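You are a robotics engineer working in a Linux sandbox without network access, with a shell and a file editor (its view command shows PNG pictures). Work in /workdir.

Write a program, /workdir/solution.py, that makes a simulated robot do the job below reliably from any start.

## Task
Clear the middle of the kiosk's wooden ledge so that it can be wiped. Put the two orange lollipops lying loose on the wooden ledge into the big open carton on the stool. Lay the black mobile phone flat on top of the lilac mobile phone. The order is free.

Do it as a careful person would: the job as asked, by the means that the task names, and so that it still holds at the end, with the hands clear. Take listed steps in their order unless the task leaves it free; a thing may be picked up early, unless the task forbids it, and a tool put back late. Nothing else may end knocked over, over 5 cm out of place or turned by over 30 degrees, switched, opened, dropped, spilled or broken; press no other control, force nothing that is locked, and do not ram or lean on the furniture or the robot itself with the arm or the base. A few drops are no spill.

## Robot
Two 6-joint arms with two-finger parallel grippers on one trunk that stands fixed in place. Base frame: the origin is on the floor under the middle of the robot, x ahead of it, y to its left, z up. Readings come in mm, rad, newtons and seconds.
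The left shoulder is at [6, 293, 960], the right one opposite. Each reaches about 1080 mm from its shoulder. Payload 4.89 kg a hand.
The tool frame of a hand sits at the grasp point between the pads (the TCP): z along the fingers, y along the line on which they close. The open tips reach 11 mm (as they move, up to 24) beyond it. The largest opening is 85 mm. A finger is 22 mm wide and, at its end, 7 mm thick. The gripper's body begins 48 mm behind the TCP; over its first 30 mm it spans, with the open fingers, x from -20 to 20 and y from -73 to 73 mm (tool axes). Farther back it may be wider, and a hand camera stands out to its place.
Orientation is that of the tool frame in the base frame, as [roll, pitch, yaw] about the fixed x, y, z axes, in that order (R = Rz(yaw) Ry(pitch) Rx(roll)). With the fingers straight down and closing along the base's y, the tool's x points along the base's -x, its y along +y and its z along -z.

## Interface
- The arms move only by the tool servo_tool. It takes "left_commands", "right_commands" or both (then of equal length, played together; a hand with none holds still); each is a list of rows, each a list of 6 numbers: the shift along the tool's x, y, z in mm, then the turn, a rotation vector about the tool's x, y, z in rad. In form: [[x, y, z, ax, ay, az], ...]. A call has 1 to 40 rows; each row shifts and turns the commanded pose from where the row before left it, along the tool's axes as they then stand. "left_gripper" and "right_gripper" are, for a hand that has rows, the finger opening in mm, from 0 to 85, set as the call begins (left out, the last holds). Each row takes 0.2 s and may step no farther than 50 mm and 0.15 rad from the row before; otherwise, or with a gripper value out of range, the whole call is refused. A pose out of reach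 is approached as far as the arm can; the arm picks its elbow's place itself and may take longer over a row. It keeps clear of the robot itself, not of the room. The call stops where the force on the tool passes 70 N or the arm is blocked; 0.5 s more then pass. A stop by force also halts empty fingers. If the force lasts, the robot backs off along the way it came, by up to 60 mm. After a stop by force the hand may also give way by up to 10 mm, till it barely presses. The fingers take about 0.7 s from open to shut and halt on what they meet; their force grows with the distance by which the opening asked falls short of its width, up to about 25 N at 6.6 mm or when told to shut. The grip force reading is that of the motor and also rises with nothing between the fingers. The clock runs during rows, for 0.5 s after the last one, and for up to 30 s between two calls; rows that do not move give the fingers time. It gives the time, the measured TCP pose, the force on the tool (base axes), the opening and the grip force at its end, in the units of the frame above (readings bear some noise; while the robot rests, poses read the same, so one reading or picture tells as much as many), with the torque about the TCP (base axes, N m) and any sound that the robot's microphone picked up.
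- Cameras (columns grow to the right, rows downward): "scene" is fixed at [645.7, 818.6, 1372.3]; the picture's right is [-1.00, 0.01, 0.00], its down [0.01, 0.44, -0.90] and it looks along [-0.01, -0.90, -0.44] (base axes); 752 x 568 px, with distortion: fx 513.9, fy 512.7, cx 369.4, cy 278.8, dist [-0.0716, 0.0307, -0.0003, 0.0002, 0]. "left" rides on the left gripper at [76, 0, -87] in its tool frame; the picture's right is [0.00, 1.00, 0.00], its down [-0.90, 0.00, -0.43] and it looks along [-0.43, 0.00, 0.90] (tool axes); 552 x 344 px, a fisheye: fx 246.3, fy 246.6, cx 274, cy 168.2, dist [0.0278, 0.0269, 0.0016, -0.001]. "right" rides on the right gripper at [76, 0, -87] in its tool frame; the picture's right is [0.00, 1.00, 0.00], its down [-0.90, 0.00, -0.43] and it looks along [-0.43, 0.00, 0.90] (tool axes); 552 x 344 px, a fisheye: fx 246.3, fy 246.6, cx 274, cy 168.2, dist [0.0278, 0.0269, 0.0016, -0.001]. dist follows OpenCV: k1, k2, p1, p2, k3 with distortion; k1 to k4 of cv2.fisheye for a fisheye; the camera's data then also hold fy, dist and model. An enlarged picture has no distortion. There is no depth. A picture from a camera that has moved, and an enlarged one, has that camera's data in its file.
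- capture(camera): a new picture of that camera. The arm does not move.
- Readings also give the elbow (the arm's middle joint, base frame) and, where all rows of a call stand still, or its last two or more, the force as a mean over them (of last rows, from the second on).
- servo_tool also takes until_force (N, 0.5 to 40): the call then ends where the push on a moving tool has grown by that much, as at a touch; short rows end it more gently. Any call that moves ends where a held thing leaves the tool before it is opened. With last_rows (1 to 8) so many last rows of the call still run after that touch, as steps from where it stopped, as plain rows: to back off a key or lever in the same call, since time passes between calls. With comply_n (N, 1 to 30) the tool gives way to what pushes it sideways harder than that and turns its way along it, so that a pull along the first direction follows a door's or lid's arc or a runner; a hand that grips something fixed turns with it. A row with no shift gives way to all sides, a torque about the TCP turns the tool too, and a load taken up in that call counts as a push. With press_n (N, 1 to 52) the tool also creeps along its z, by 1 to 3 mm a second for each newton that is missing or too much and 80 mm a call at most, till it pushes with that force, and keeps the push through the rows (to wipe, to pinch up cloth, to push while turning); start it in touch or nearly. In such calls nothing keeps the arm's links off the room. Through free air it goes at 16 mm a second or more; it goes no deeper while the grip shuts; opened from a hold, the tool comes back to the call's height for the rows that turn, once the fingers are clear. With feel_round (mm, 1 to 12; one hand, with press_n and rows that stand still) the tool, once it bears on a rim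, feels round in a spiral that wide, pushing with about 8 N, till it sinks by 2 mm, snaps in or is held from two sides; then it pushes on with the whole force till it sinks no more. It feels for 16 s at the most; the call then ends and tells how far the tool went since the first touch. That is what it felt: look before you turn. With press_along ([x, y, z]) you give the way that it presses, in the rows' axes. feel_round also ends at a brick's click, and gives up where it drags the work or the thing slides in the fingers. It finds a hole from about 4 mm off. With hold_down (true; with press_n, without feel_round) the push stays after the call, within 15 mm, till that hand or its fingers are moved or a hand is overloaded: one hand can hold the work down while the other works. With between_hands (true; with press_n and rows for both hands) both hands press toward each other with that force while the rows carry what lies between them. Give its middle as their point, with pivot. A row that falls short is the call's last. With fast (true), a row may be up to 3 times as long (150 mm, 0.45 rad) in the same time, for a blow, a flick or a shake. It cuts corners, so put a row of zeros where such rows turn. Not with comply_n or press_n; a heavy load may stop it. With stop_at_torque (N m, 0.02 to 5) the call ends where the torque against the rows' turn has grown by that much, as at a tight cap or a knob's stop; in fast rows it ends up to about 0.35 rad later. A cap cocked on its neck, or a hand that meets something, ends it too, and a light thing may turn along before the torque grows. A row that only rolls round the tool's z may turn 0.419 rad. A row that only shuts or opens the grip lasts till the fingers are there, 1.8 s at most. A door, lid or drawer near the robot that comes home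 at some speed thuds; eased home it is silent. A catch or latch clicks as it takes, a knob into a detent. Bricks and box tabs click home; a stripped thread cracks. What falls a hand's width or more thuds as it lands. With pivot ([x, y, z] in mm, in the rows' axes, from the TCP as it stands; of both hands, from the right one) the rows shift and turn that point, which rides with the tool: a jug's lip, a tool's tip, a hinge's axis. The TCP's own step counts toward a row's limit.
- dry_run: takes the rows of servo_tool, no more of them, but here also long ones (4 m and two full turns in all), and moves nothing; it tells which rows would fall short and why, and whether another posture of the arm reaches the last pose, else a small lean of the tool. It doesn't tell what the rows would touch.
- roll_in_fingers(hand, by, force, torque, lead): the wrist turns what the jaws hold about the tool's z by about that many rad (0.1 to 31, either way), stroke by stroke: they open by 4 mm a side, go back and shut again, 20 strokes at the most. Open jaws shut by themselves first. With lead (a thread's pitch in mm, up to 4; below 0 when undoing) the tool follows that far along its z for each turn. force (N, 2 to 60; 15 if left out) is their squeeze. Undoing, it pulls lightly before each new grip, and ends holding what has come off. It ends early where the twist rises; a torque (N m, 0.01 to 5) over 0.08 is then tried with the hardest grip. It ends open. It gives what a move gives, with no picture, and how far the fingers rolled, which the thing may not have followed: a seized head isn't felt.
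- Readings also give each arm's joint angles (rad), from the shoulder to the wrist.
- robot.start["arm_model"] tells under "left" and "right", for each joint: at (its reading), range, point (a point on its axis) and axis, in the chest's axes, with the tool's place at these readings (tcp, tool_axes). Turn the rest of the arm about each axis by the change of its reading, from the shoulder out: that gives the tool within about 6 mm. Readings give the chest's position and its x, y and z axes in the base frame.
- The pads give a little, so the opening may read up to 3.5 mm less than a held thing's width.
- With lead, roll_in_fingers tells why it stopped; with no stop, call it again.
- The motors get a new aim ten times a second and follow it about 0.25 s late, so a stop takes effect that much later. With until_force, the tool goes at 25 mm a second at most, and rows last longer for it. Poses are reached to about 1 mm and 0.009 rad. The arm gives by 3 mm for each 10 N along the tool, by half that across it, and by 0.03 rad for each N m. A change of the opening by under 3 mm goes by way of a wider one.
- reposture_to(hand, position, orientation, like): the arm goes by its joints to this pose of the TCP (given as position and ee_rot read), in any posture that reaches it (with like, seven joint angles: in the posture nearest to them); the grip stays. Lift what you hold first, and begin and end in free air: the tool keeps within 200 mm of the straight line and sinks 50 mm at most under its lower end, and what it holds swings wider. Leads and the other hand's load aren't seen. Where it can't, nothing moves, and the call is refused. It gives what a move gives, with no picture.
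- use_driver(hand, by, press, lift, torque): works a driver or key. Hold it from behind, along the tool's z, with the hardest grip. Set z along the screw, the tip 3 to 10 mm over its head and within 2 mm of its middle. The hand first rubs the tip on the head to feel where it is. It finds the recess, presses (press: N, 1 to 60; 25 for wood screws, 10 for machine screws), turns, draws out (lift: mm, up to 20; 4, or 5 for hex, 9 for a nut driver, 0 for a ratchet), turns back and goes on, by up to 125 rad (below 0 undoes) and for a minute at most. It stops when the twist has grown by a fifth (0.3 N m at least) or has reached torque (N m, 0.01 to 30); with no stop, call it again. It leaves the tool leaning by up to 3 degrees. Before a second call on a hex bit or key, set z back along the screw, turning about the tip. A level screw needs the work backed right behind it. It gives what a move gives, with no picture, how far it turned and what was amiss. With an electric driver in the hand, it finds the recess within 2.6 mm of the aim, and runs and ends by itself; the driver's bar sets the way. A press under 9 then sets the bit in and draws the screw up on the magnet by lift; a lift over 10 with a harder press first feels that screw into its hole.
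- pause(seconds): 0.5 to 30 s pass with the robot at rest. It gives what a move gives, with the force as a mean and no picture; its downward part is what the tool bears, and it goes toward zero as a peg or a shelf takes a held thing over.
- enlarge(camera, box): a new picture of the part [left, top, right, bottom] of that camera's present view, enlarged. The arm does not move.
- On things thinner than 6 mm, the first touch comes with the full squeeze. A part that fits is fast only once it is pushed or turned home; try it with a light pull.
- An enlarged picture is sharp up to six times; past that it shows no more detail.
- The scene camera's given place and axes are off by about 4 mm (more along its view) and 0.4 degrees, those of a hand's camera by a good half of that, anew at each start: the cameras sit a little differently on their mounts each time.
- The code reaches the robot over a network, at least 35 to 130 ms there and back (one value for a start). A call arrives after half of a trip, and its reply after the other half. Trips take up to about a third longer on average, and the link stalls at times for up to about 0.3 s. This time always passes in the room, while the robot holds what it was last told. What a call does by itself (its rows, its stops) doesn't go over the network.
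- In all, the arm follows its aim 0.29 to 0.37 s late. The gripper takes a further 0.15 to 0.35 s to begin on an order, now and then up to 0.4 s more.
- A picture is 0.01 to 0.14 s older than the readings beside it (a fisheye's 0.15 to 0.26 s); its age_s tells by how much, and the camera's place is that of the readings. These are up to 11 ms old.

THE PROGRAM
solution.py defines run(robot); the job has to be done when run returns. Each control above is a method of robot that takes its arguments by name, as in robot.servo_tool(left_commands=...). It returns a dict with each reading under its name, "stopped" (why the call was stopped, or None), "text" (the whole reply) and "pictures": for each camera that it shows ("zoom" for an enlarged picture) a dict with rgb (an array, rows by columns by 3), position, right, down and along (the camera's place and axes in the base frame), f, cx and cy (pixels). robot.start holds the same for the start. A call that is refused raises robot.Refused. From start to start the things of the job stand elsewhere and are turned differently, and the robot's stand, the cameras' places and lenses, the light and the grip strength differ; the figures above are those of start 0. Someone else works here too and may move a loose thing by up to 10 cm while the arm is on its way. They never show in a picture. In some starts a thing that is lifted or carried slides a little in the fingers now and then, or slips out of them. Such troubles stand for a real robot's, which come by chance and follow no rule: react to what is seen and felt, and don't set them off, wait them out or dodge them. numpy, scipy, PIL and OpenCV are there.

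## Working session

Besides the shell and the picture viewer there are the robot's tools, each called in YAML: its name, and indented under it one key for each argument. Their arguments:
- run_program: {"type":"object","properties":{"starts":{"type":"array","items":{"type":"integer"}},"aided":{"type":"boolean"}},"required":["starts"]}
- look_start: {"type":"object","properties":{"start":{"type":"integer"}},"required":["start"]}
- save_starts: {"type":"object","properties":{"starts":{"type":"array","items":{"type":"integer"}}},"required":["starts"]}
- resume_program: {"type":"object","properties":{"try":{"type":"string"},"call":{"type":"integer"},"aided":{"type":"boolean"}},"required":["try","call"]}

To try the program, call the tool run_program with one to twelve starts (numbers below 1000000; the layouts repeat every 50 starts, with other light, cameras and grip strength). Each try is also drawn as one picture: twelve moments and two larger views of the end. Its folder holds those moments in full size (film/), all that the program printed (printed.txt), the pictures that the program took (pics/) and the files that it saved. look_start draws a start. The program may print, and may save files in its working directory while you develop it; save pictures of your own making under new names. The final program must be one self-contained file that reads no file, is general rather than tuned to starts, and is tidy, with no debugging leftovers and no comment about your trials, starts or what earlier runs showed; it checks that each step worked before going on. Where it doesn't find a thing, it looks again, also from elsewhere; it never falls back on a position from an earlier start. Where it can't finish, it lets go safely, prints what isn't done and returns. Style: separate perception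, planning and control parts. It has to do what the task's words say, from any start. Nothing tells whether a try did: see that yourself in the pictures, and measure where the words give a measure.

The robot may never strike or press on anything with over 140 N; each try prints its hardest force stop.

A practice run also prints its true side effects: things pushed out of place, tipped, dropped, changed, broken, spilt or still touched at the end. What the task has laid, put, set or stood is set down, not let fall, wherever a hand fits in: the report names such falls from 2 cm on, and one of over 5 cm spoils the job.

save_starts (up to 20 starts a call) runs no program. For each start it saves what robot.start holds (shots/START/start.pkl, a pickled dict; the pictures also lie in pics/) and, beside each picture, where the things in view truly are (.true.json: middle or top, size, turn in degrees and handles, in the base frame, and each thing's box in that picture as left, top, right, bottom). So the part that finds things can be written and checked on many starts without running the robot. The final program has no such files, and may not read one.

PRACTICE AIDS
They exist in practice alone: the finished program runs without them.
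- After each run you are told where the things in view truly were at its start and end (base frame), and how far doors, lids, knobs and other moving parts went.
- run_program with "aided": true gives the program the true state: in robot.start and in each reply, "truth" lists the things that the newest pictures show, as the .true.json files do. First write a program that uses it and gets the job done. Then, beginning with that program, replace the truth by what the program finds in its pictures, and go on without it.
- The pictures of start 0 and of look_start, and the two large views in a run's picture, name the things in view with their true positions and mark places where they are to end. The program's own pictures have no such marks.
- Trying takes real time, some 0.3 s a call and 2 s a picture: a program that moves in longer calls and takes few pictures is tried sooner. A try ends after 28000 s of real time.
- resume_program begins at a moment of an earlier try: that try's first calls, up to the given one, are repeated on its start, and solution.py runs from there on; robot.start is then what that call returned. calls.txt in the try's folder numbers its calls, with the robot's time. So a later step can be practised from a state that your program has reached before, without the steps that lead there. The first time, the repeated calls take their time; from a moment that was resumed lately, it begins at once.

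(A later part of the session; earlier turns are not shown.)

```bash
cd /workdir && cat src/b_perception.py
```

```text
# ======================================================================================
# Perception
# ======================================================================================

class View:
    """A picture of a hand's fisheye camera, with the parts that the hand and its load hide masked out."""

    def __init__(self, picture, tool, opening, camera_offset=(0.0, 0.0, 0.0)):
        self.picture = picture
        self.position = picture["position"] + tool.axes @ camera_offset
        self.axes = np.array([picture["right"], picture["down"], picture["along"]], float)
        self.rgb = np.asarray(picture["rgb"], np.float32)
        rows, columns = np.indices(self.rgb.shape[:2])
        self.free = (np.hypot(columns - picture["cx"], rows - picture["cy"]) < 1.13 * picture["f"]).astype(np.uint8)
        for piece in finger_segments(opening) + [PALM]:
            self.hide(tool.to_base(edge_points(piece, 8.0)))

    def hide(self, points, border=7):
        """Mask the convex outline of these points."""
        outline = cv2.convexHull(self.project(points).round().astype(np.int32))
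        cv2.fillConvexPoly(self.free, outline, 0)
        cv2.polylines(self.free, [outline], True, 0, 2 * border)

    def project(self, points):
        """The pixels (..., 2) at which points (..., 3) appear."""
        seen = (points - self.position) @ self.axes.T
        radius = np.maximum(length(seen[..., :2]), 1e-9)
        angle = np.arctan2(radius, seen[..., 2])
        spread = angle * np.polyval([*self.picture["dist"][::-1], 1.0], np.minimum(angle, 1.5) ** 2)
        return (seen[..., :2] * (spread / radius)[..., None] * (self.picture["f"], self.picture["fy"])
                + (self.picture["cx"], self.picture["cy"]))

    def sample(self, points):
        """The colours at the points (..., 3), and which of them are in sight."""
        pixels = self.project(points).astype(np.float32).reshape(len(points), -1, 2)
        colours = cv2.remap(self.rgb, pixels, None, cv2.INTER_LINEAR, borderMode=cv2.BORDER_REPLICATE)
        seen = cv2.remap(self.free, pixels, None, cv2.INTER_NEAREST) > 0
        return Colours(*np.moveaxis(colours.reshape(points.shape) + 1.0, -1, 0), seen.reshape(points.shape[:-1]))


@dataclass
class Colours:
    """Sampled colours. They are told apart by ratios, which hold in any light."""
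    red: np.ndarray
    green: np.ndarray
    blue: np.ndarray
    seen: np.ndarray

    @property
    def wooden(self):
        return self.seen & (self.red > 1.3 * self.green + 12) & (self.green > self.blue)

    @property
    def pale(self):
        return self.seen & (self.blue > 0.72 * self.red) & (self.green > 100)

    @property
    def lilac(self):
        return self.pale & (self.red + self.blue > 2.1 * self.green) & (self.blue > 0.97 * self.green)

    @property
    def dark(self):
        return self.seen & ~self.wooden & (self.green <= 100)

    @property
    def orange(self):
        hue = (self.green - self.blue) / np.maximum(self.red - self.blue, 1.0)
        return self.seen & (hue > 0.22) & (hue < 0.8) & (self.red > 1.15 * self.blue)

    @property
    def blue_or_green(self):
        return self.seen & (np.maximum(self.green, self.blue) > 1.15 * self.red + 5)


def measure_camera_offset(picture, tool, opening):
    """How far the camera sits from its given place (tool axes), judged by the open fingertips' light flanks."""
    view = View(picture, tool, opening)
    inner, outer = opening / 2 + 1.8, opening / 2 + 7.3
    root, end = tip_reach(opening) - 37.5, tip_reach(opening) - 2.5
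    borders = [((inner, root + 2), (inner, end - 3), 8, (1, 0)), ((outer, root + 2), (outer, end - 14), 8, (-1, 0)),
               ((inner + 1.5, root), (outer - 1.5, root), 4, (0, 1.5)),
               ((inner + 1.5, end), (outer - 1.5, end), 2, (0, -1.5))]
    marks = np.array([[(FINGER_HALF_WIDTH, side * y, z), (0, side * inward[0], inward[1])] for side in (-1, 1)
                      for first, last, count, inward in borders for y, z in np.linspace(first, last, count)])
    offset = np.zeros(3)
    for step, count, width in ((1.5, 7, 1.5), (0.5, 3, 0.8), (0.15, 4, 0.6)):
        offsets = offset + np.stack(combinations(*[np.arange(-count, count + 1) * step] * 3), axis=-1)
        inside, outside = (view.sample(tool.to_base(marks[:, 0] + depth * marks[:, 1] - offsets[:, None])).blue
                           for depth in (width, -width))
        offset = offsets[((inside - outside) / (inside + outside + 40)).mean(axis=1).argmax()]
    return offset


MAP_STEP = 2.0


def level_grid(x_range, y_range):
    """The points (rows, columns, 2) of a map whose rows run along x and whose columns along y."""
    return np.stack(np.meshgrid(np.arange(*x_range, MAP_STEP), np.arange(*y_range, MAP_STEP), indexing="ij"), axis=-1)


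def match_rectangle(grid, evidence, size, yaws, weight):
    """The centre, yaw and score of the rectangle that suits the evidence best.

    The weight of a point is a function of how far it lies outside the rectangle's outline.
    """
    reach = MAP_STEP * (length(size) / 2 // MAP_STEP + 6)
    offsets = level_grid((-reach, reach + 1), (-reach, reach + 1))
    matches = []
    for yaw in yaws:
        kernel = weight((np.abs(turned(offsets, -yaw)) - size / 2).max(axis=-1)).astype(np.float32)
        scores = cv2.filter2D(evidence.astype(np.float32), -1, kernel / kernel[kernel > 0].sum(),
                              borderType=cv2.BORDER_CONSTANT)
        matches.append((grid.reshape(-1, 2)[scores.argmax()], yaw, scores.max()))
    return max(matches, key=lambda match: match[2])


@dataclass
class BoxFit:
    centre: np.ndarray
    yaw: float
    in_sight: float          # length of the outline that the view shows
    borne_out: np.ndarray    # for each of the four sides, the length along which an edge was found


def fit_box(view, centre, yaw, size, heights, feature):
    """Fit the outline of an upright box to where the feature rises on the way out of it."""
    normals = unit(np.arange(4) * np.pi / 2)
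    spans = [np.arange(6 - half, half - 5, 4.0) for half in np.tile(size[::-1] / 2, 2)]
    side = np.concatenate([np.full(len(span), index) for index, span in enumerate(spans)])
    along = np.concatenate(spans)
    outline = normals[side] * size / 2 + along[:, None] * normals[(side + 1) % 4]
    for reach, tolerance in ((12.0, 3.0), (7.0, 1.5), (5.0, 1.0)):
        points, outward = centre + turned(outline, yaw), turned(normals[side], yaw)
        z = np.where(dot(view.position[:2] - points, outward) > 0, *heights)
        offsets = np.arange(-reach - 3, reach + 3.1, 0.25)
        colours = view.sample(at_height(points[:, None] + offsets[:, None] * outward[:, None], z[:, None]))
        slope = gaussian_filter1d(feature(colours), 4.0, axis=1, order=1)
        peak = np.where(np.abs(offsets) <= reach, slope, -np.inf).argmax(axis=1)
        near_peak = np.abs(offsets - offsets[peak, None]) <= 3.0
        clear = ((slope * near_peak).sum(axis=1) > 14.0) & np.all(colours.seen | ~near_peak, axis=1)
        effect, miss = at_height(outward, -along / 50)[clear], offsets[peak][clear]
        change = np.zeros(3)
        for _ in range(8):
            trust = 1 / (1 + ((miss - effect @ change) / tolerance) ** 2)
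            change = np.linalg.solve((effect.T * trust) @ effect + 0.05 * np.eye(3), (effect.T * trust) @ miss)
        centre, yaw = centre + change[:2], yaw + change[2] / 50
    on_edge = side[clear][np.abs(miss - effect @ change) < 2.5]
    return BoxFit(centre, yaw, 4.0 * colours.seen.all(axis=1).sum(), 4.0 * np.bincount(on_edge, minlength=4))


# ---- The furniture -------------------------------------------------------------------

def fit_rim(view, centre, yaw):
    return fit_box(view, centre, yaw, CARTON_SIZE, (CARTON_RIM_Z, CARTON_RIM_Z), lambda colours: -colours.red)


def find_carton(view):
    """The carton, by the light cut edge of its rim."""
    grid = level_grid((200, 1000), (-350, 450))
    colours = view.sample(at_height(grid, CARTON_RIM_Z))
    ridges = cv2.morphologyEx(colours.green, cv2.MORPH_TOPHAT, np.ones((15, 15), np.uint8))
    buff = colours.seen & (colours.red > 1.08 * colours.blue) & (colours.red < 1.45 * colours.green)
    centre, yaw, _ = match_rectangle(grid, np.minimum(ridges, 50.0) * buff, CARTON_SIZE,
                                     np.arange(-40, 41, 1.5) * DEG, lambda outside: np.abs(outside + 4) < 5)
    fit = fit_rim(view, centre, yaw)
    far, left, _, right = fit.borne_out
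    return Carton(fit.centre, fit.yaw) if far > 150 and left + right > 120 else None


def carton_has_moved(view, carton):
    fit = fit_rim(view, carton.centre, carton.yaw)
    return fit.borne_out.sum() < 0.3 * (fit.in_sight - 180)


def find_ledge(view):
    """The ledge, as a band of red wood of the known depth that ends at the foot of the wafer box."""
    grid = level_grid((700, 1250), (-500, 400))
    colours = view.sample(at_height(grid, LEDGE_Z))
    share = (colours.wooden & (colours.red > 1.7 * colours.green) & (colours.red > 90)).mean(axis=1)
    rows = round(LEDGE_DEPTH / MAP_STEP)
    rise = gaussian_filter1d(share, 1.5, order=1)
    band = np.convolve(share, np.ones(rows) / rows, "valid")[:-1]
    first = int(np.argmax(band + rise[:-rows] - rise[rows:]))
    printed = cv2.morphologyEx(colours.blue_or_green[first + 15:first + rows - 15].astype(np.uint8),
                               cv2.MORPH_OPEN, np.ones((25, 3), np.uint8))
    foot = [grid[0, np.flatnonzero(row)[-1], 1] + 2.5 * MAP_STEP for row in printed if row.any()]
    return Ledge(grid[first, 0, 0], float(np.median(foot))) if band[first] > 0.15 and len(foot) > 45 else None


def ledge_grid(ledge, beyond=0.0):
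    return level_grid((ledge.front - beyond, ledge.back + beyond), (ledge.right, ledge.right + LEDGE_OPEN_LENGTH))


def floor_grid(carton):
    long, wide = CARTON_SIZE / 2 - 10
    return carton.centre + turned(level_grid((-long, long), (-wide, wide)), carton.yaw)


# ---- The phones ----------------------------------------------------------------------

def match_phone(grid, evidence):
    centre, yaw, score = match_rectangle(grid, evidence, PHONE_SIZE, np.arange(-90, 90, 3) * DEG,
                                         lambda outside: np.select([outside < 0, outside < 8], [1.0, -0.5]))
    return Phone(centre, yaw) if score > 0.4 else None


def fit_phone(view, phone):
    """The exact place of a phone that lies within about a centimetre of this one, or None."""
    fit = fit_box(view, phone.centre, phone.yaw, PHONE_SIZE, (phone.bottom + 1, phone.top - 1),
                  lambda colours: colours.red - colours.green)
    found = fit.borne_out.sum() > max(60.0, 0.4 * fit.in_sight)
    return replace(phone, centre=fit.centre, yaw=fit.yaw) if found else None


def find_lilac_phone(view, ledge):
    grid = ledge_grid(ledge, 40.0)
    colours = view.sample(at_height(grid, LEDGE_Z + PHONE_THICKNESS))
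    rough = match_phone(grid, np.select([colours.lilac, colours.pale, colours.wooden], [1.0, 0.2, -1.0]))
    return rough and fit_phone(view, rough)


def find_black_phone(view, ledge, lilac):
    grid = ledge_grid(ledge, -4.0)
    colours = view.sample(at_height(grid, LEDGE_Z + PHONE_THICKNESS / 2))
    rough = match_phone(grid, np.select([colours.wooden | colours.lilac, colours.dark, colours.pale], [-1.0, 1.0, 0.1]))
    if rough and lilac and lilac.outside(rough.centre) < 0:
        rough.bottom = lilac.top
    return rough and fit_phone(view, rough)


def shows_phone(view, phone):
    seen = fit_phone(view, phone)
    return seen is not None and length(seen.centre - phone.centre) < 8.0 and abs(seen.yaw - phone.yaw) < 5 * DEG


def lilac_phone_has_moved(view, ledge, lilac):
    """Whether lilac shows beside the place where that phone was seen, or wood within it."""
    grid = ledge_grid(ledge)
    colours = view.sample(at_height(grid, lilac.top))
    outside = lilac.outside(grid)
    wrong = (colours.lilac & (outside > 10) & (outside < 110)) | (colours.wooden & (outside < -10))
    return np.count_nonzero(wrong) * MAP_STEP ** 2 > 800


# ---- The lollipops -------------------------------------------------------------------

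def orange_glow(colours):
    """High on the wrapper, and about equally low on wood, card and paper."""
    return colours.red - colours.blue / 2


def mean_of_seen(values, seen):
    """The mean along the last axis. Where less than half is in sight, the rest counts as nothing."""
    return (values * seen).sum(axis=-1) / np.maximum(seen.sum(axis=-1), seen.shape[-1] / 2)


def sample_rings(view, middles, radii):
    """The colours (n, 20, radii) on circles that face the camera, round the middles (n, 3)."""
    sight = (middles - view.position) / length(middles - view.position)[:, None]
    right = np.cross(sight, view.axes[1])
    right /= length(right)[:, None]
    circle = unit(np.arange(20) * 18 * DEG) @ np.stack([right, np.cross(sight, right)], axis=1)
    return view.sample(middles[:, None, None] + circle[:, :, None] * radii[:, None])


def ball_scores(view, middles):
    """How much balls at these places (n, 3) stand out from what lies round them."""
    colours = sample_rings(view, middles, BALL_RADIUS + np.arange(-5.0, 6.0, 2.0))
    inside, outside = orange_glow(colours)[..., :3].mean(axis=-1), orange_glow(colours)[..., 3:].mean(axis=-1)
    return mean_of_seen(np.clip(1 - outside / np.maximum(inside, 1), -0.5, 0.5), colours.seen.all(axis=-1))


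def stick_scores(view, balls, yaws, bottom):
    """How much sticks that run so from these balls (n, 2) stand out as thin yellow lines."""
    along = np.linspace(28, STICK_LENGTH - 2, 14)
    axis = Lollipop(balls[:, None], yaws[:, None], bottom).point(along)
    aside = at_height(unit(yaws + np.pi / 2), 0.0)[:, None, None] * np.array([-1.0, 1.0, -5.0, 5.0])[:, None]
    colours = view.sample(axis[:, :, None] + aside)
    yellow = colours.green - colours.blue
    ridge = (yellow[..., :2].mean(axis=-1) - yellow[..., 2:].max(axis=-1)) / (colours.red[..., 0] + 30)
    return mean_of_seen(np.clip(ridge, 0.0, 0.7), colours.seen.all(axis=-1))


def fit_lollipop(view, lollipop, steps):
    """The lollipop shifted and turned by up to three of each step to suit the view, and its ball's and stick's scores."""
    for step in steps:
        x, y, turn = combinations(*[np.arange(-3, 4) * step] * 3)
        balls, yaws = lollipop.ball + np.stack([x, y], axis=-1), lollipop.yaw + turn / 60
        ball = ball_scores(view, at_height(balls, lollipop.bottom + BALL_RADIUS))
        stick = stick_scores(view, balls, yaws, lollipop.bottom)
        best = np.argmax(ball + stick / 2)
        lollipop = replace(lollipop, ball=balls[best], yaw=yaws[best])
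    return lollipop, ball[best], stick[best]


def find_lollipops(view, grid, bottom):
    """The orange lollipops that lie at this height, with their balls within the map."""
    colours = view.sample(at_height(grid, bottom + BALL_RADIUS))
    glow = orange_glow(colours)
    blobs = (cv2.GaussianBlur(glow, (0, 0), 3.5) - cv2.GaussianBlur(glow, (0, 0), 10.0)) * colours.seen
    peaks = (blobs == cv2.dilate(blobs, np.ones((9, 9)))) & (blobs > 8.0)
    yaws = np.arange(0, 360, 2) * DEG
    found = []
    for peak in grid[peaks][np.argsort(-blobs[peaks])[:40]]:
        yaw = yaws[stick_scores(view, np.tile(peak, (len(yaws), 1)), yaws, bottom).argmax()]
        lollipop, ball, stick = fit_lollipop(view, Lollipop(peak, yaw, bottom), (2.5, 1.0, 0.4))
        orange = sample_rings(view, lollipop.point([0.0]), np.array([4.0, 8.0, 11.0])).orange.mean()
        new = all(length(lollipop.ball - other.ball) > 1.5 * BALL_RADIUS for other in found)
        if new and ball > 0.22 and stick > 0.08 and orange > 0.65:
            found.append(lollipop)
    return found


def shows_lollipop(view, lollipop):
    """Whether the lollipop is still in its place. The fingers may hide either its ball or its stick."""
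    _, ball, stick = fit_lollipop(view, lollipop, (1.2,))
    return max(ball, stick) > 0.22
```

```bash
cd /workdir && cat src/c_planning.py
```

```text
# ======================================================================================
# Planning
# ======================================================================================

class Arm:
    """Closed-form kinematics of one arm, elbow up. The left arm is the right one's mirror image."""

    def __init__(self, name, start):
        model = start["arm_model"][name]
        self.name = name
        self.mirror = np.array([1.0, -1.0 if name == "left" else 1.0, 1.0])
        base, shoulder, _, elbow, wrist, bend, roll = np.array(model["point"]) * self.mirror
        across, forward = np.array(model["axis"])[[1, 5]] * self.mirror
        self.base = base + np.array(start["chest position"]) * self.mirror
        self.upper_arm = length(np.cross(elbow - shoulder, across))
        self.forearm = length(np.cross(wrist - elbow, across))
        self.side_offset = abs((bend - base) @ across)
        self.wrist_offset = abs((roll - bend) @ forward)
        self.hand_length = length(np.cross(np.array(model["tcp"]) * self.mirror - bend, forward))
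        self.roll_limit = model["range"][-1][1] - 1.5 * DEG

    def joints(self, pose):
        """The joint angles for the pose(s), and by how much the arm could stretch further."""
        x, z = pose.axes[..., 0] * self.mirror, pose.axes[..., 2] * self.mirror
        centre = pose.position * self.mirror - self.hand_length * z - self.base
        radius = np.maximum(length(centre[..., :2]), self.side_offset)
        pan = np.arctan2(centre[..., 1], centre[..., 0]) - np.arcsin(self.side_offset / radius)
        ahead, across = at_height(unit(pan), 0.0), at_height(unit(pan + np.pi / 2), 0.0)
        offset = np.cross(z, across)
        offset /= length(offset)[..., None]
        wrist = centre - self.wrist_offset * offset
        out, up = dot(wrist, ahead), wrist[..., 2]
        a, b = self.upper_arm, self.forearm
        elbow = np.arccos(np.clip((out ** 2 + up ** 2 - a ** 2 - b ** 2) / (2 * a * b), -1, 1))
        shoulder = np.arctan2(out, up) - np.arctan2(b * np.sin(elbow), a + b * np.cos(elbow))
        pitch = shoulder + elbow - np.arctan2(-offset[..., 2], dot(offset, ahead))
        bend = np.arccos(np.clip(dot(z, across), -1, 1))
        roll = np.arctan2(dot(x, np.cross(offset, z)), -dot(x, offset))
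        return np.stack([pan, shoulder, elbow, pitch, bend, roll], axis=-1), a + b - np.hypot(out, up)

    def reaches(self, pose, spare=8.0):
        joints, slack = self.joints(pose)
        return (slack > spare) & (np.abs(joints[..., 5]) < self.roll_limit)

    def pose(self, joints):
        _, _, centre, across, offset = self._skeleton(joints)
        bend, roll = joints[..., 4:5], joints[..., 5:6]
        z = np.cos(bend) * across + np.sin(bend) * np.cross(across, offset)
        x = np.sin(roll) * np.cross(offset, z) - np.cos(roll) * offset
        position, x, z = (centre + self.hand_length * z) * self.mirror, x * self.mirror, z * self.mirror
        return Pose(position, np.stack([x, np.cross(z, x), z], axis=-1))

    def spheres(self, joints):
        """Spheres that cover the arm with its joint housings up to the hand: middles (..., n, 3) and radii (n)."""
        elbow, wrist, centre, across, offset = self._skeleton(joints)
        bend = centre - self.wrist_offset * offset
        under_upper_arm = np.cross(across, elbow - self.base) / self.upper_arm
        under_forearm = np.cross(across, wrist - elbow) / self.forearm
        rows = [(wrist - 13 * across, 41, bend, 41, 7), (bend - 13 * offset, 41, centre, 41, 6),
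                (wrist + 7 * across, 41, elbow + 7 * across, 58, 14),
                (wrist - 36 * across + 25 * under_forearm, 15, elbow + 7 * across, 58, 30)]
        for aside in (105, 142, 180):
            shift = aside * across + 34 * under_upper_arm
            rows.append(((self.base + elbow) / 2 + shift, 32, elbow + shift, 32, 10))
        spheres = [(a + (b - a) * share, thick + (thin - thick) * share)
                   for a, thick, b, thin, count in rows for share in np.linspace(0, 1, count)]
        normal = np.cross(across, offset)
        for cos, sin in unit(np.arange(12) * 30 * DEG):
            spheres += [(wrist - 36 * across + 25 * (cos * offset + sin * normal), 16),
                        (bend - 42 * offset + 25 * (cos * across + sin * normal), 16)]
        middles, radii = zip(*spheres)
        return np.stack(middles, axis=-2) * self.mirror, np.array(radii, float)

    def _skeleton(self, joints):
        pan, shoulder = joints[..., 0], joints[..., 1:2]
        forearm = shoulder + joints[..., 2:3]
        pitch = forearm - joints[..., 3:4]
        ahead, across = at_height(unit(pan), 0.0), at_height(unit(pan + np.pi / 2), 0.0)
        elbow = self.base + self.upper_arm * (np.sin(shoulder) * ahead + np.cos(shoulder) * UP)
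        wrist = elbow + self.forearm * (np.sin(forearm) * ahead + np.cos(forearm) * UP)
        offset = np.cos(pitch) * ahead - np.sin(pitch) * UP
        return elbow, wrist, wrist + self.side_offset * across + self.wrist_offset * offset, across, offset


@dataclass
class Block:
    """An upright box from which the robot keeps a margin."""
    centre: np.ndarray
    size: np.ndarray
    yaw: float
    bottom: float
    top: float
    margin: float

    @staticmethod
    def between(x, y, z, margin):
        return Block(np.array([np.mean(x), np.mean(y)]), np.array([x[1] - x[0], y[1] - y[0]]), 0.0, *z, margin)

    def bounds(self):
        half = np.abs(turned(self.size / 2 * [(1, 1), (1, -1)], self.yaw)).max(axis=0)
        return (at_height(self.centre - half, self.bottom) - self.margin,
                at_height(self.centre + half, self.top) + self.margin)

    def distance(self, points):
        x, y = points[..., 0] - self.centre[0], points[..., 1] - self.centre[1]
        cos, sin = unit(self.yaw)
        u, v = np.abs(cos * x + sin * y) - self.size[0] / 2, np.abs(cos * y - sin * x) - self.size[1] / 2
        w = np.maximum(self.bottom - points[..., 2], points[..., 2] - self.top)
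        outside = np.sqrt(np.maximum(u, 0) ** 2 + np.maximum(v, 0) ** 2 + np.maximum(w, 0) ** 2)
        return outside + np.minimum(np.maximum(np.maximum(u, v), w), 0) - self.margin


@dataclass
class Rod:
    """All points within a radius of a line piece; a ball if both ends are the same."""
    start: np.ndarray
    end: np.ndarray
    radius: float

    def bounds(self):
        return np.minimum(self.start, self.end) - self.radius, np.maximum(self.start, self.end) + self.radius

    def distance(self, points):
        way = self.end - self.start
        share = np.clip((points - self.start) @ way / max(way @ way, 1e-9), 0, 1)
        return length(points - self.start - share[..., None] * way) - self.radius


def carton_obstacles(carton, margin=10.0):
    """The four walls, the rag that hangs over the left one, and the goods in the near half."""
    long, wide = CARTON_SIZE
    parts = [((long / 2 - 6, 0), (14, wide), 0), ((-long / 2 + 6, 0), (14, wide), 0),
             ((0, wide / 2), (long, 12), 0), ((0, -wide / 2), (long, 12), 0),
             ((long / 2 - 90, wide / 2), (175, 64), 8), ((-long / 4 + 18, 0), (long / 2 + 36, wide), -205)]
    return [Block(carton.centre + turned(place, carton.yaw), np.array(size), carton.yaw,
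                  CARTON_FLOOR_Z, CARTON_RIM_Z + extra, margin) for place, size, extra in parts]


def kiosk_obstacles(ledge):
    """The ledge, the glass shelves with their goods, the racks at both ends and the sloping wafer box."""
    x, y, z = ledge.front, ledge.right, LEDGE_Z
    whole = (y - 350, y + 1000)
    blocks = [Block.between((x, ledge.back), whole, (0, z), 0.0),
              Block.between((x + 203, x + 600), whole, (z + 120, z + 132), 12.0),
              Block.between((x + 270, x + 600), whole, (z + 120, z + 400), 12.0),
              Block.between((x + 203, x + 600), (y + 540, y + 1000), (z + 120, z + 200), 12.0),
              Block.between((x, x + 600), whole, (z + 550, z + 900), 15.0),
              Block.between((x - 5, x + 600), (y - 350, y - 85), (0, z + 900), 15.0),
              Block.between((x - 5, x + 600), (y + LEDGE_OPEN_LENGTH, y + 1000), (0, z + 900), 15.0)]
    for share in np.arange(0.5, 6) / 6:
        middle = x + 15 + 150 * share
        blocks.append(Block.between((middle - 13, middle + 13), (y - 90, y + 5 - 10 * share),
                                    (z, z + 41 + 27 * share), 1.5))
    return blocks


def phone_obstacle(phone):
    return Block(phone.centre, PHONE_SIZE, phone.yaw, phone.bottom, phone.top - 2.0, 2.0)


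def lollipop_obstacles(lollipop):
    ball = lollipop.point(0.0)
    return [Rod(ball, ball, BALL_RADIUS + 1), Rod(ball, lollipop.point(STICK_LENGTH), STICK_RADIUS + 1)]


def obstacles_of(scene, without=()):
    """Everything in the scene that the robot must not touch, apart from the things named."""
    def counts(thing):
        return thing is not None and not any(thing is other for other in without)

    found = carton_obstacles(scene.carton) if scene.carton else []
    found += kiosk_obstacles(scene.ledge) if scene.ledge else []
    found += [phone_obstacle(phone) for phone in (scene.black, scene.lilac) if counts(phone)]
    return found + [part for lollipop in scene.lollipops if counts(lollipop) for part in lollipop_obstacles(lollipop)]


WRIST_SPHERES = np.array([(0.0, 0.0, z, 41.0) for z in range(-120, -270, -20)])


@lru_cache(maxsize=None)
def hand_spheres(opening):
    """Points and spheres that outline the hand in the tool frame, one (x, y, z, radius) a row."""
    pieces = finger_segments(opening) + [PALM, SIDE_BOX, CAMERA_BODY]
    points = np.unique(np.concatenate([edge_points(piece, 24.0) for piece in pieces]).round(1), axis=0)
    round_parts = [(45, 0, -113, 8), (60, 0, -106, 8)]
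    round_parts += [(*(30 * unit(angle)), -104, 9) for angle in np.arange(12) * 30 * DEG]
    return np.concatenate([at_height(points, 0.0), round_parts, WRIST_SPHERES])


AMPLE_ROOM = 25.0


def free_space(points, radii, obstacles):
    """For each set of spheres (sets, n, 3), the least room that it leaves to the obstacles, up to AMPLE_ROOM."""
    room = np.full(len(points), AMPLE_ROOM)
    reach = (radii + AMPLE_ROOM)[:, None]
    lowest, highest = points.min(axis=0) - reach, points.max(axis=0) + reach
    for obstacle in obstacles:
        low, high = obstacle.bounds()
        near = np.all((highest > low) & (lowest < high), axis=1)
        if near.any():
            room = np.minimum(room, (obstacle.distance(points[:, near]) - radii[near]).min(axis=1))
    return room


def wrist_clearance(arm, poses, obstacles, carried=WRIST_SPHERES, spare=6.0):
    """The room that the arm and the spheres that it carries have at each pose: below 0 in a collision."""
    room = np.full(len(poses), -np.inf)
    joints, slack = arm.joints(poses)
    reached = np.flatnonzero(slack > spare)
    for first in range(0, len(reached), 150):
        some = reached[first:first + 150]
        links, link_radii = arm.spheres(joints[some])
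        points = np.concatenate([poses[some].to_base(carried[:, :3]), links], axis=-2)
        room[some] = free_space(points, np.concatenate([carried[:, 3], link_radii]), obstacles)
    return room


def clearance(arm, poses, opening, obstacles, load=None, spare=6.0):
    """The room that arm, hand and load have at each pose: below 0 in a collision, -inf out of reach.

    A load is given as spheres in the tool frame, one (x, y, z, radius) a row.
    """
    room = np.full(len(poses), -np.inf)
    carried = hand_spheres(round(opening)) if load is None else np.concatenate([hand_spheres(round(opening)), load])
    reached = arm.reaches(poses, spare)
    room[reached] = wrist_clearance(arm, poses[reached], obstacles, carried, spare)
    return room


def leaning_axes(heading, lean, camera_ahead):
    """Tool axes with the fingers leaning from straight down toward the heading, and closing level.

    The camera rides ahead of the fingers and above them, or else behind them and low.
    """
    heading, lean, camera_ahead = np.broadcast_arrays(heading, lean, camera_ahead)
    z = at_height(np.sin(lean)[..., None] * unit(heading), -np.cos(lean))
    y = at_height(unit(heading + np.where(camera_ahead, -np.pi / 2, np.pi / 2)), 0.0)
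    return np.stack([np.cross(y, z), y, z], axis=-1)


def tips_at(point, heading, lean, camera_ahead, opening):
    """The leaning pose(s) in which the point lies midway between the fingertips' lowest corners."""
    axes = leaning_axes(heading, lean, camera_ahead)
    low_side = np.where(camera_ahead, -1.0, 1.0)[..., None] * axes[..., 0]
    position = point - tip_reach(opening) * axes[..., 2] - FINGER_HALF_WIDTH * low_side
    return Pose(position, np.broadcast_to(axes, position.shape + (3,)))
```

```bash
cd /workdir && cat src/d_plans.py
```

```text
# ---- Ways from pose to pose ----------------------------------------------------------

def straight_path(start, end, step=25.0, turn=0.1):
    """Poses from after the start up to the end, along a straight line."""
    spin = Rotation.from_matrix(start.axes.T @ end.axes).as_rotvec()
    count = int(max(length(end.position - start.position) / step, length(spin) / turn)) + 1
    shares = np.linspace(0, 1, count + 1)[1:, None]
    return Pose(start.position + shares * (end.position - start.position),
                start.axes @ Rotation.from_rotvec(shares * spin).as_matrix())


def joint_path(arm, start, end, step=25.0, turn=0.12):
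    """Poses from after the start up to the end, with all joints turning evenly."""
    first, last = arm.joints(start)[0], arm.joints(end)[0]
    probe = arm.pose(np.linspace(first, last, 21))
    shifts = length(np.diff(probe.position, axis=0))
    turns = Rotation.from_matrix(np.swapaxes(probe.axes[:-1], 1, 2) @ probe.axes[1:]).magnitude()
    count = int(20 * max(shifts.max() / step, turns.max() / turn)) + 1
    return arm.pose(np.linspace(first, last, count + 1)[1:])


def raised(arm, pose, rise, retreat=0.0):
    """The pose moved up, and toward the shoulder by the retreat or by as much more as the reach asks."""
    inward = at_height((arm.base * arm.mirror - pose.position)[:2], 0.0)
    for extra in np.arange(0.0, 200.0, 3.0):
        moved = pose.shifted(rise * UP + (retreat + extra) * inward / length(inward))
        if arm.joints(moved)[1] > 5.0:
            break
    return moved


def plan_route(arm, start, end, opening, obstacles, load=None):
    """A free way as a list of legs: direct, or else by rising and drawing back at one or both ends."""
    def room(path):
        return clearance(arm, path, opening, obstacles, load, spare=0.0)

    needed = min(2.0, np.maximum(room(Pose.joined([start[None], end[None]])), -8.0).min() - 0.7)
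    detours = [(0, 0), (LEDGE_Z + 75, 0), (LEDGE_Z + 120, 0), (LEDGE_Z + 160, 0), (LEDGE_Z + 160, 60),
               (LEDGE_Z + 200, 150)]
    for out, back in sorted(itertools.product(range(len(detours)), repeat=2), key=sum):
        leaving, arriving = detour_poses(arm, start, *detours[out]), detour_poses(arm, end, *detours[back])[::-1]

        def legs(step):
            return ([straight_path(a, b, step) for a, b in zip(leaving, leaving[1:])]
                    + [joint_path(arm, leaving[-1], arriving[0], step, 0.004 * step)]
                    + [straight_path(a, b, step) for a, b in zip(arriving, arriving[1:])])

        if all(room(Pose.joined(legs(step))).min() >= needed for step in (32.0, 6.0)):
            return legs(32.0)
    return None


def detour_poses(arm, pose, height, retreat):
    poses = [pose]
    if height > pose.position[2]:
        poses.append(raised(arm, pose, height - pose.position[2]))
    if retreat:
        poses.append(raised(arm, poses[-1], 0.0, retreat))
    return poses


def parking_pose(arm, now):
    """A high pose on the arm's own side, with the hand rolled as it is now."""
    roll = np.clip(arm.joints(now)[0][5], -2.8, 2.8)
    return arm.pose(np.array([-0.25, -0.15, 1.4, 1.25, np.pi / 2, roll]))


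def plan_view(arm, now, place, obstacles, opening=FULL_OPENING):
    """A pose, near in joint angles, whose camera is at or a little short of the place and looks down."""
    heading, lean, short = combinations(np.arange(-40, 41, 5) * DEG, np.array([25, 30, 36, 42]) * DEG,
                                        [0.0, 20.0, 40.0, 70.0, 100.0])
    axes = leaning_axes(heading, lean, True)
    poses = Pose(place - np.outer(short, (1, 0, 0)) - axes @ CAMERA_BODY.mean(axis=0), axes)
    roll = arm.joints(poses)[0][:, 5]
    cost = (short / 20 + lean / (8 * DEG) + np.abs(heading) / (20 * DEG) + np.abs(roll - arm.joints(now)[0][5])
            + 10 * (np.abs(roll) > arm.roll_limit - 4 * DEG))
    best = cheapest(cost, clearance(arm, poses, opening, obstacles, spare=12.0) > 10.0)
    return None if best is None else poses[best]


def cheapest(cost, allowed):
    """The index of the allowed choice with the least cost, or None."""
    return int(np.argmin(np.where(allowed, cost, np.inf))) if np.any(allowed) else None


def descent_room(arm, poses, opening, obstacles, rise, load=None):
    """The least room on the way straight down to each pose."""
    room = clearance(arm, poses, opening, obstacles, load)
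    for height in np.linspace(rise, 0, int(rise / 40) + 1, endpoint=False):
        free = room > 0
        room[free] = np.minimum(room[free],
                                clearance(arm, poses[free].shifted(height * UP), opening, obstacles, load, 4.0))
    return room


@dataclass
class Grasp:
    """Where the fingers close: at this pose, their tips just clear the support once they hold the thing."""
    arm: Arm
    pose: Pose
    opening: float           # on the way in
    width: float             # of the thing


def moved_along(pose, origin, target, turn):
    """The pose(s) carried along with a thing that goes from the origin to the target (x, y) and turns."""
    spin = Rotation.from_rotvec(np.multiply.outer(turn, UP)).as_matrix()
    lever = pose.position - at_height(origin, 0.0)
    return Pose(at_height(target, 0.0) + (spin @ lever[..., None])[..., 0], spin @ pose.axes)


TIP_GAP = 0.6                # between the closed fingertips and the support


def lowest_tip(axes, opening):
    """How far the lowest fingertip corner lies above the TCP (below 0: under it)."""
    return (tip_reach(opening) * axes[..., 2, 2] - FINGER_HALF_WIDTH * np.abs(axes[..., 2, 0])
            - (opening / 2 + 7) * np.abs(axes[..., 2, 1]))


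# ---- Lollipops -----------------------------------------------------------------------

RELEASE_GAP = 10.0           # by how much the fingers open to let go
CARTON_GIVE = 5.0            # how far a wall of the carton may be brushed aside where there is no other way


def plan_lollipop_grasp(arm, now, lollipop, scene):
    """The best grasp and its cost: round the ball where there is room, else on the stick next to it."""
    others = obstacles_of(scene, without=[lollipop])
    ball, stick = lollipop_obstacles(lollipop)
    holds = [(0.0, 2 * BALL_RADIUS, 46.0, np.arange(-30, 31, 15) * DEG, stick, 0.0)]
    holds += [(along, 2 * STICK_RADIUS, 20.0, [0.0], ball, along / 10) for along in (32.0, 37.0, 43.0)]
    outward = np.arctan2(*(lollipop.ball - (arm.base * arm.mirror)[:2])[::-1])
    found = []
    for along, width, opening, skews, own_part, handicap in holds:
        heading, lean, skew, side = combinations(outward + np.arange(-45, 46, 15) * DEG, np.arange(0, 46, 4) * DEG,
                                                 skews, [-1.0, 1.0])
        z = leaning_axes(heading, lean, False)[..., 2]
        y = side[:, None] * np.cross(z, at_height(unit(lollipop.yaw + skew), 0.0))
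        y /= length(y)[:, None]
        axes = np.stack([np.cross(y, z), y, z], axis=-1)
        spot = lollipop.point(along)
        lowest = np.minimum(lowest_tip(axes, width), lowest_tip(axes, opening))
        advance = (lollipop.bottom + TIP_GAP - lowest - spot[2]) / z[:, 2]
        poses = Pose(spot + advance[:, None] * z, axes)
        depth = tip_reach(width) + advance
        room = np.minimum(descent_room(arm, poses.shifted(5 * UP), opening, others, 40.0),
                          clearance(arm, poses, width, [own_part]) + 1.0)
        roll = arm.joints(poses)[0][:, 5]
        cost = (handicap - depth / 2 - np.minimum(room, 5.0) + lean / (15 * DEG) + np.abs(skew) / (30 * DEG)
                + np.abs(roll - arm.joints(now)[0][5]) / 2 + 3 * (np.abs(roll) > arm.roll_limit - 5 * DEG))
        best = cheapest(cost, (room > 2.0) & (depth > 3.0))
        if best is not None:
            found.append((cost[best], Grasp(arm, poses[best], opening, width)))
    return min(found, key=lambda pair: pair[0], default=(np.inf, None))


def lollipop_load(lollipop, pose):
    """The held lollipop as spheres in the tool frame."""
    along = np.linspace(0, STICK_LENGTH, 8)
    return at_height(pose.to_tool(lollipop.point(along)), np.where(along > 0, STICK_RADIUS, BALL_RADIUS))


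def roomiest_wrist_poses(arm, carton, walls):
    """For each lean of the hand and each place along the carton's floor, the pose midway between the walls."""
    along, forward, outward, across = combinations(np.arange(40.0, 141.0, 20.0), np.arange(-24, 25, 8) * DEG,
                                                   np.arange(0, 43, 6) * DEG, np.arange(-110.0, 100.0, 5.0))
    own_side = -arm.mirror[1]
    axes = leaning_axes(np.arctan2(own_side * outward, forward), np.hypot(outward, forward), True)
    spots = carton.centre + turned(np.stack([along, own_side * across], axis=-1), carton.yaw)
    poses = Pose(at_height(spots, CARTON_FLOOR_Z + 5) - tip_reach(BALL_RADIUS) * axes[..., 2], axes)
    room = wrist_clearance(arm, poses, walls).reshape(-1, len(np.unique(across)))
    best = np.arange(len(room)) * room.shape[1] + room.argmax(axis=1)
    return poses[best[room.max(axis=1) > 0]]


def plan_lollipop_laying(arm, now, opening, load, scene):
    """The pose in which the held lollipop rests on the free part of the carton's floor, or None.

    The wrist only just fits between the walls, so the lollipop is turned and rolled to suit it.
    """
    walls = carton_obstacles(scene.carton, -CARTON_GIVE)
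    wrists = roomiest_wrist_poses(arm, scene.carton, walls)
    index, spin = combinations(np.arange(len(wrists)), np.arange(0, 360, 15) * DEG)
    axes = wrists.axes[index] @ Rotation.from_rotvec(np.outer(spin, UP)).as_matrix()
    undersides = axes[:, 2] @ load[:, :3].T - load[:, 3]
    lowest = np.minimum(undersides.min(axis=1), lowest_tip(axes, opening))
    poses = Pose(at_height(wrists.position[index, :2], CARTON_FLOOR_Z - lowest), axes)
    ball_gap = undersides[:, 0] - lowest
    poses, ball_gap = poses[ball_gap < 8.0], ball_gap[ball_gap < 8.0]
    lying = [replace(part, radius=part.radius + 5) for other in scene.in_carton for part in lollipop_obstacles(other)]
    room = descent_room(arm, poses, opening + RELEASE_GAP, walls, 110.0, load)
    roll = np.abs(arm.joints(poses)[0][:, 5] - arm.joints(now)[0][5])
    best = cheapest(ball_gap / 3 + roll - room,
                    (room > 0) & (clearance(arm, poses, opening + RELEASE_GAP, lying, load) > 0))
    return None if best is None else poses[best]


# ---- The phone -----------------------------------------------------------------------

PHONE_LEANS = np.arange(12, 43, 3) * DEG
PHONE_HOLD_BACK = 6.0        # the fingertips' low corners lie this far short of the phone's middle
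PHONE_RELEASE_OPENING = 80.0
PHONE_LIFT = 24.0


@dataclass
class Laying:
    """A way to lay the held phone on the lilac one. The cost grows as the two are less in line."""
    lean: float
    camera_ahead: bool
    pose: Pose
    roll: float
    cost: float


def phone_outline(centre, yaw, bottom):
    """Points (..., n, 3) round the lower edge of phones that lie so."""
    corners = PHONE_SIZE / 2 * [(1, 1), (-1, 1), (-1, -1), (1, -1), (1, 1)]
    ring = np.concatenate([np.linspace(a, b, 10, endpoint=False) for a, b in zip(corners, corners[1:])])
    return at_height(np.asarray(centre)[..., None, :] + turned(ring, np.asarray(yaw)[..., None]), bottom)


def holding_pose(centre, heading, bottom, lean, camera_ahead):
    """The pose(s) of a hand that holds a level phone by its long sides."""
    tips = at_height(centre - PHONE_HOLD_BACK * unit(heading), bottom + TIP_GAP)
    return tips_at(tips, heading, lean, camera_ahead, PHONE_SIZE[1] - 1)


def plan_layings(arm, scene):
    """For each way of holding the phone, the best laying on either side of the wrist's dead angle."""
    lilac = scene.lilac
    obstacles = obstacles_of(scene, without=[scene.black, lilac])
    skews = np.array([0, 2, 4, 6, 9, 12, 16, 21, 27, 34, 42, 51, 62, 75, 90]) * DEG
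    skew, aside = combinations(np.concatenate([skews, -skews[1:]]), [0.0, 3.0, 5.0, 7.0, 9.0, 11.0, 14.0])
    cost = np.abs(skew) / DEG + aside * 0.7
    skew, aside, cost = (values[np.argsort(cost)] for values in (skew, aside, cost))
    heading = wrapped(lilac.yaw + skew - 15 * DEG, np.pi) + 15 * DEG
    centre = lilac.centre + np.outer(aside, (0, 1))
    outline = phone_outline(centre, heading, lilac.top + 1)
    fits = free_space(outline, np.zeros(outline.shape[1]), obstacles) > 2.0
    layings = []
    for lean, camera_ahead in itertools.product(PHONE_LEANS, (False, True)):
        poses = holding_pose(centre, heading, lilac.top, lean, camera_ahead)
        free = fits & (descent_room(arm, poses, PHONE_RELEASE_OPENING, obstacles, PHONE_LIFT - PHONE_THICKNESS) > 0)
        roll = arm.joints(poses)[0][:, 5]
        for branch in (roll < 0, roll >= 0):
            best = cheapest(cost, free & branch)
            if best is not None:
                layings.append(Laying(lean, camera_ahead, poses[best], roll[best], cost[best]))
    return sorted(layings, key=lambda laying: laying.cost + laying.lean / (8 * DEG))


def can_take(arm, centre, heading, bottom, laying, obstacles):
    """For phones that lie so: whether they can be taken up in the way that this laying needs."""
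    poses = holding_pose(centre, heading, bottom, laying.lean, laying.camera_ahead)
    possible = np.abs(arm.joints(poses)[0][:, 5] - laying.roll) < np.pi
    possible[possible] = descent_room(arm, poses[possible], FULL_OPENING, obstacles, PHONE_LIFT) > 0
    return possible


def plan_phone_grasp(arm, scene, layings):
    """A grasp of the black phone where it lies and the laying that goes with it, or None."""
    phone = scene.black
    beneath = [scene.lilac] if phone.bottom > LEDGE_Z else []
    obstacles = obstacles_of(scene, without=[phone] + beneath)
    headings = phone.yaw + np.array([0, np.pi])
    for laying in layings:
        for heading in headings[can_take(arm, phone.centre, headings, phone.bottom, laying, obstacles)]:
            pose = holding_pose(phone.centre, heading, phone.bottom, laying.lean, laying.camera_ahead)
            return Grasp(arm, pose, FULL_OPENING, PHONE_SIZE[1]), laying
    return None


@dataclass
class Stroke:
    """Both fingertips press on the phone and slide it over the ledge along this path."""
    arm: Arm
    opening: float
    path: Pose


# Fingertips that are closer together turn the phone less readily: (opening, mm of sliding for each degree).
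STROKE_OPENINGS = ((85.0, 0.9), (65.0, 1.9), (45.0, 3.2))


class SlidePlanner:
    """Plans strokes that bring the black phone to where it can be taken up."""

    GRID = np.array([8.0, 12.0, 5 * DEG])
    EFFORT = np.array([8.0, 12.0, 7.0])      # of one grid step in x, y and heading

    def __init__(self, taker, scene, layings):
        ledge = scene.ledge
        steps = (np.arange(ledge.front + 55, ledge.back - 54, self.GRID[0]),
                 np.arange(ledge.right + 60, ledge.right + LEDGE_BARE_LENGTH - 40, self.GRID[1]),
                 np.arange(-100 * DEG, 140 * DEG, self.GRID[2]))
        x, y, self.heading = combinations(*steps)
        self.centre = np.stack([x, y], axis=-1)
        self.obstacles = obstacles_of(scene, without=[scene.black])
        notes = Block.between((ledge.front, ledge.back), ledge.right + np.array([LEDGE_BARE_LENGTH, LEDGE_OPEN_LENGTH]),
                              (LEDGE_Z, LEDGE_Z + 12), 0.0)
        self.in_the_way = [part for part in self.obstacles if part.bounds()[1][2] > LEDGE_Z] + [notes]
        self.room = self._phone_room(self.centre, self.heading)
        takeable = np.zeros(len(x), bool)
        for laying in layings:
            open_cases = np.flatnonzero(~takeable & (self.room > 4.0))
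            takeable[open_cases] = can_take(taker, self.centre[open_cases], self.heading[open_cases], LEDGE_Z,
                                            laying, self.obstacles)
        takeable = takeable.reshape([len(values) for values in steps])
        self.possible = takeable.any()
        depth = distance_transform_edt(takeable, sampling=self.EFFORT)
        self.remaining = (distance_transform_edt(depth < min(11.0, depth.max()), sampling=self.EFFORT)
                          - np.minimum(depth, 20.0)).ravel()
        self.visited = []

    def _phone_room(self, centre, heading):
        outline = phone_outline(centre, heading, LEDGE_Z + 4)
        return free_space(outline, np.zeros(outline.shape[1]), self.in_the_way)

    def plan(self, arms, phone):
        """The stroke that leaves the least to do, or None. It shuns places that led nowhere before."""
        if not self.possible:
            return None
        travel, turn = length(self.centre - phone.centre), wrapped(self.heading - phone.yaw, np.pi)
        cost = self.remaining + 0.08 * travel
        for earlier in self.visited + [phone]:
            apart = np.hypot(length(self.centre - earlier.centre), 80 * wrapped(self.heading - earlier.yaw, np.pi))
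            cost = cost + np.where(self.remaining > 0, np.maximum(0, 30 - apart), 0)
        worth_trying = (self.room > 4.0) & (travel < 150) & (travel >= STROKE_OPENINGS[0][1] * np.abs(turn) / DEG)
        order = [end for end in np.argsort(cost) if worth_trying[end]]
        for arm in arms:
            presses = [(opening, need, self._presses(arm, phone, opening)) for opening, need in STROKE_OPENINGS]
            for end, (opening, need, starts) in itertools.product(order, presses):
                if len(starts) and travel[end] >= need * abs(turn[end]) / DEG:
                    path = self._stroke_path(arm, phone, self.centre[end], turn[end], opening, starts)
                    if path is not None:
                        return Stroke(arm, opening, path)
        return None

    def _presses(self, arm, phone, opening):
        """The free poses with both fingertips well on the phone's face, the most central and upright first."""
        outward = np.arctan2(*(phone.centre - (arm.base * arm.mirror)[:2])[::-1])
        short, lean, heading, camera_ahead = combinations(
            [0.0, 12.0, 24.0], np.arange(12, 53, 5) * DEG, outward + np.arange(-63, 64, 7) * DEG, [False, True])
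        middle = phone.centre - short[:, None] * unit(heading)
        span = (opening / 2 + 3.5) * unit(heading + np.pi / 2)
        tips = turned(np.stack([middle - span, middle + span]) - phone.centre, -phone.yaw)
        poses = tips_at(at_height(middle, phone.top), heading, lean, camera_ahead, opening)
        poses = poses[np.all(np.abs(tips) < PHONE_SIZE / 2 - 8, axis=(0, 2))]
        return poses[descent_room(arm, poses, opening, self.obstacles, 15.0) > 0]

    def _stroke_path(self, arm, phone, centre, turn, opening, starts):
        def carried(poses, share):
            middle = phone.centre + np.multiply.outer(share, centre - phone.centre)
            return moved_along(poses, phone.centre, middle, share * turn)

        starts = starts[arm.reaches(carried(starts, 1.0))]
        if not len(starts):
            return None
        shares = np.linspace(0, 1, int(max(length(centre - phone.centre) / 5, abs(turn) / 0.04)) + 2)
        room = self._phone_room(phone.centre + np.outer(shares, centre - phone.centre), phone.yaw + shares * turn)
        if room.min() < min(3.0, room[0] - 0.5):
            return None
        for index in np.flatnonzero(descent_room(arm, carried(starts, 1.0), opening, self.obstacles, 15.0) > 0):
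            path = carried(starts[index], shares)
            smooth = np.abs(np.diff(arm.joints(path)[0][:, 5])).max() < 1.0
            if smooth and clearance(arm, path, opening, self.obstacles).min() > 0:
                return path
        return None
```

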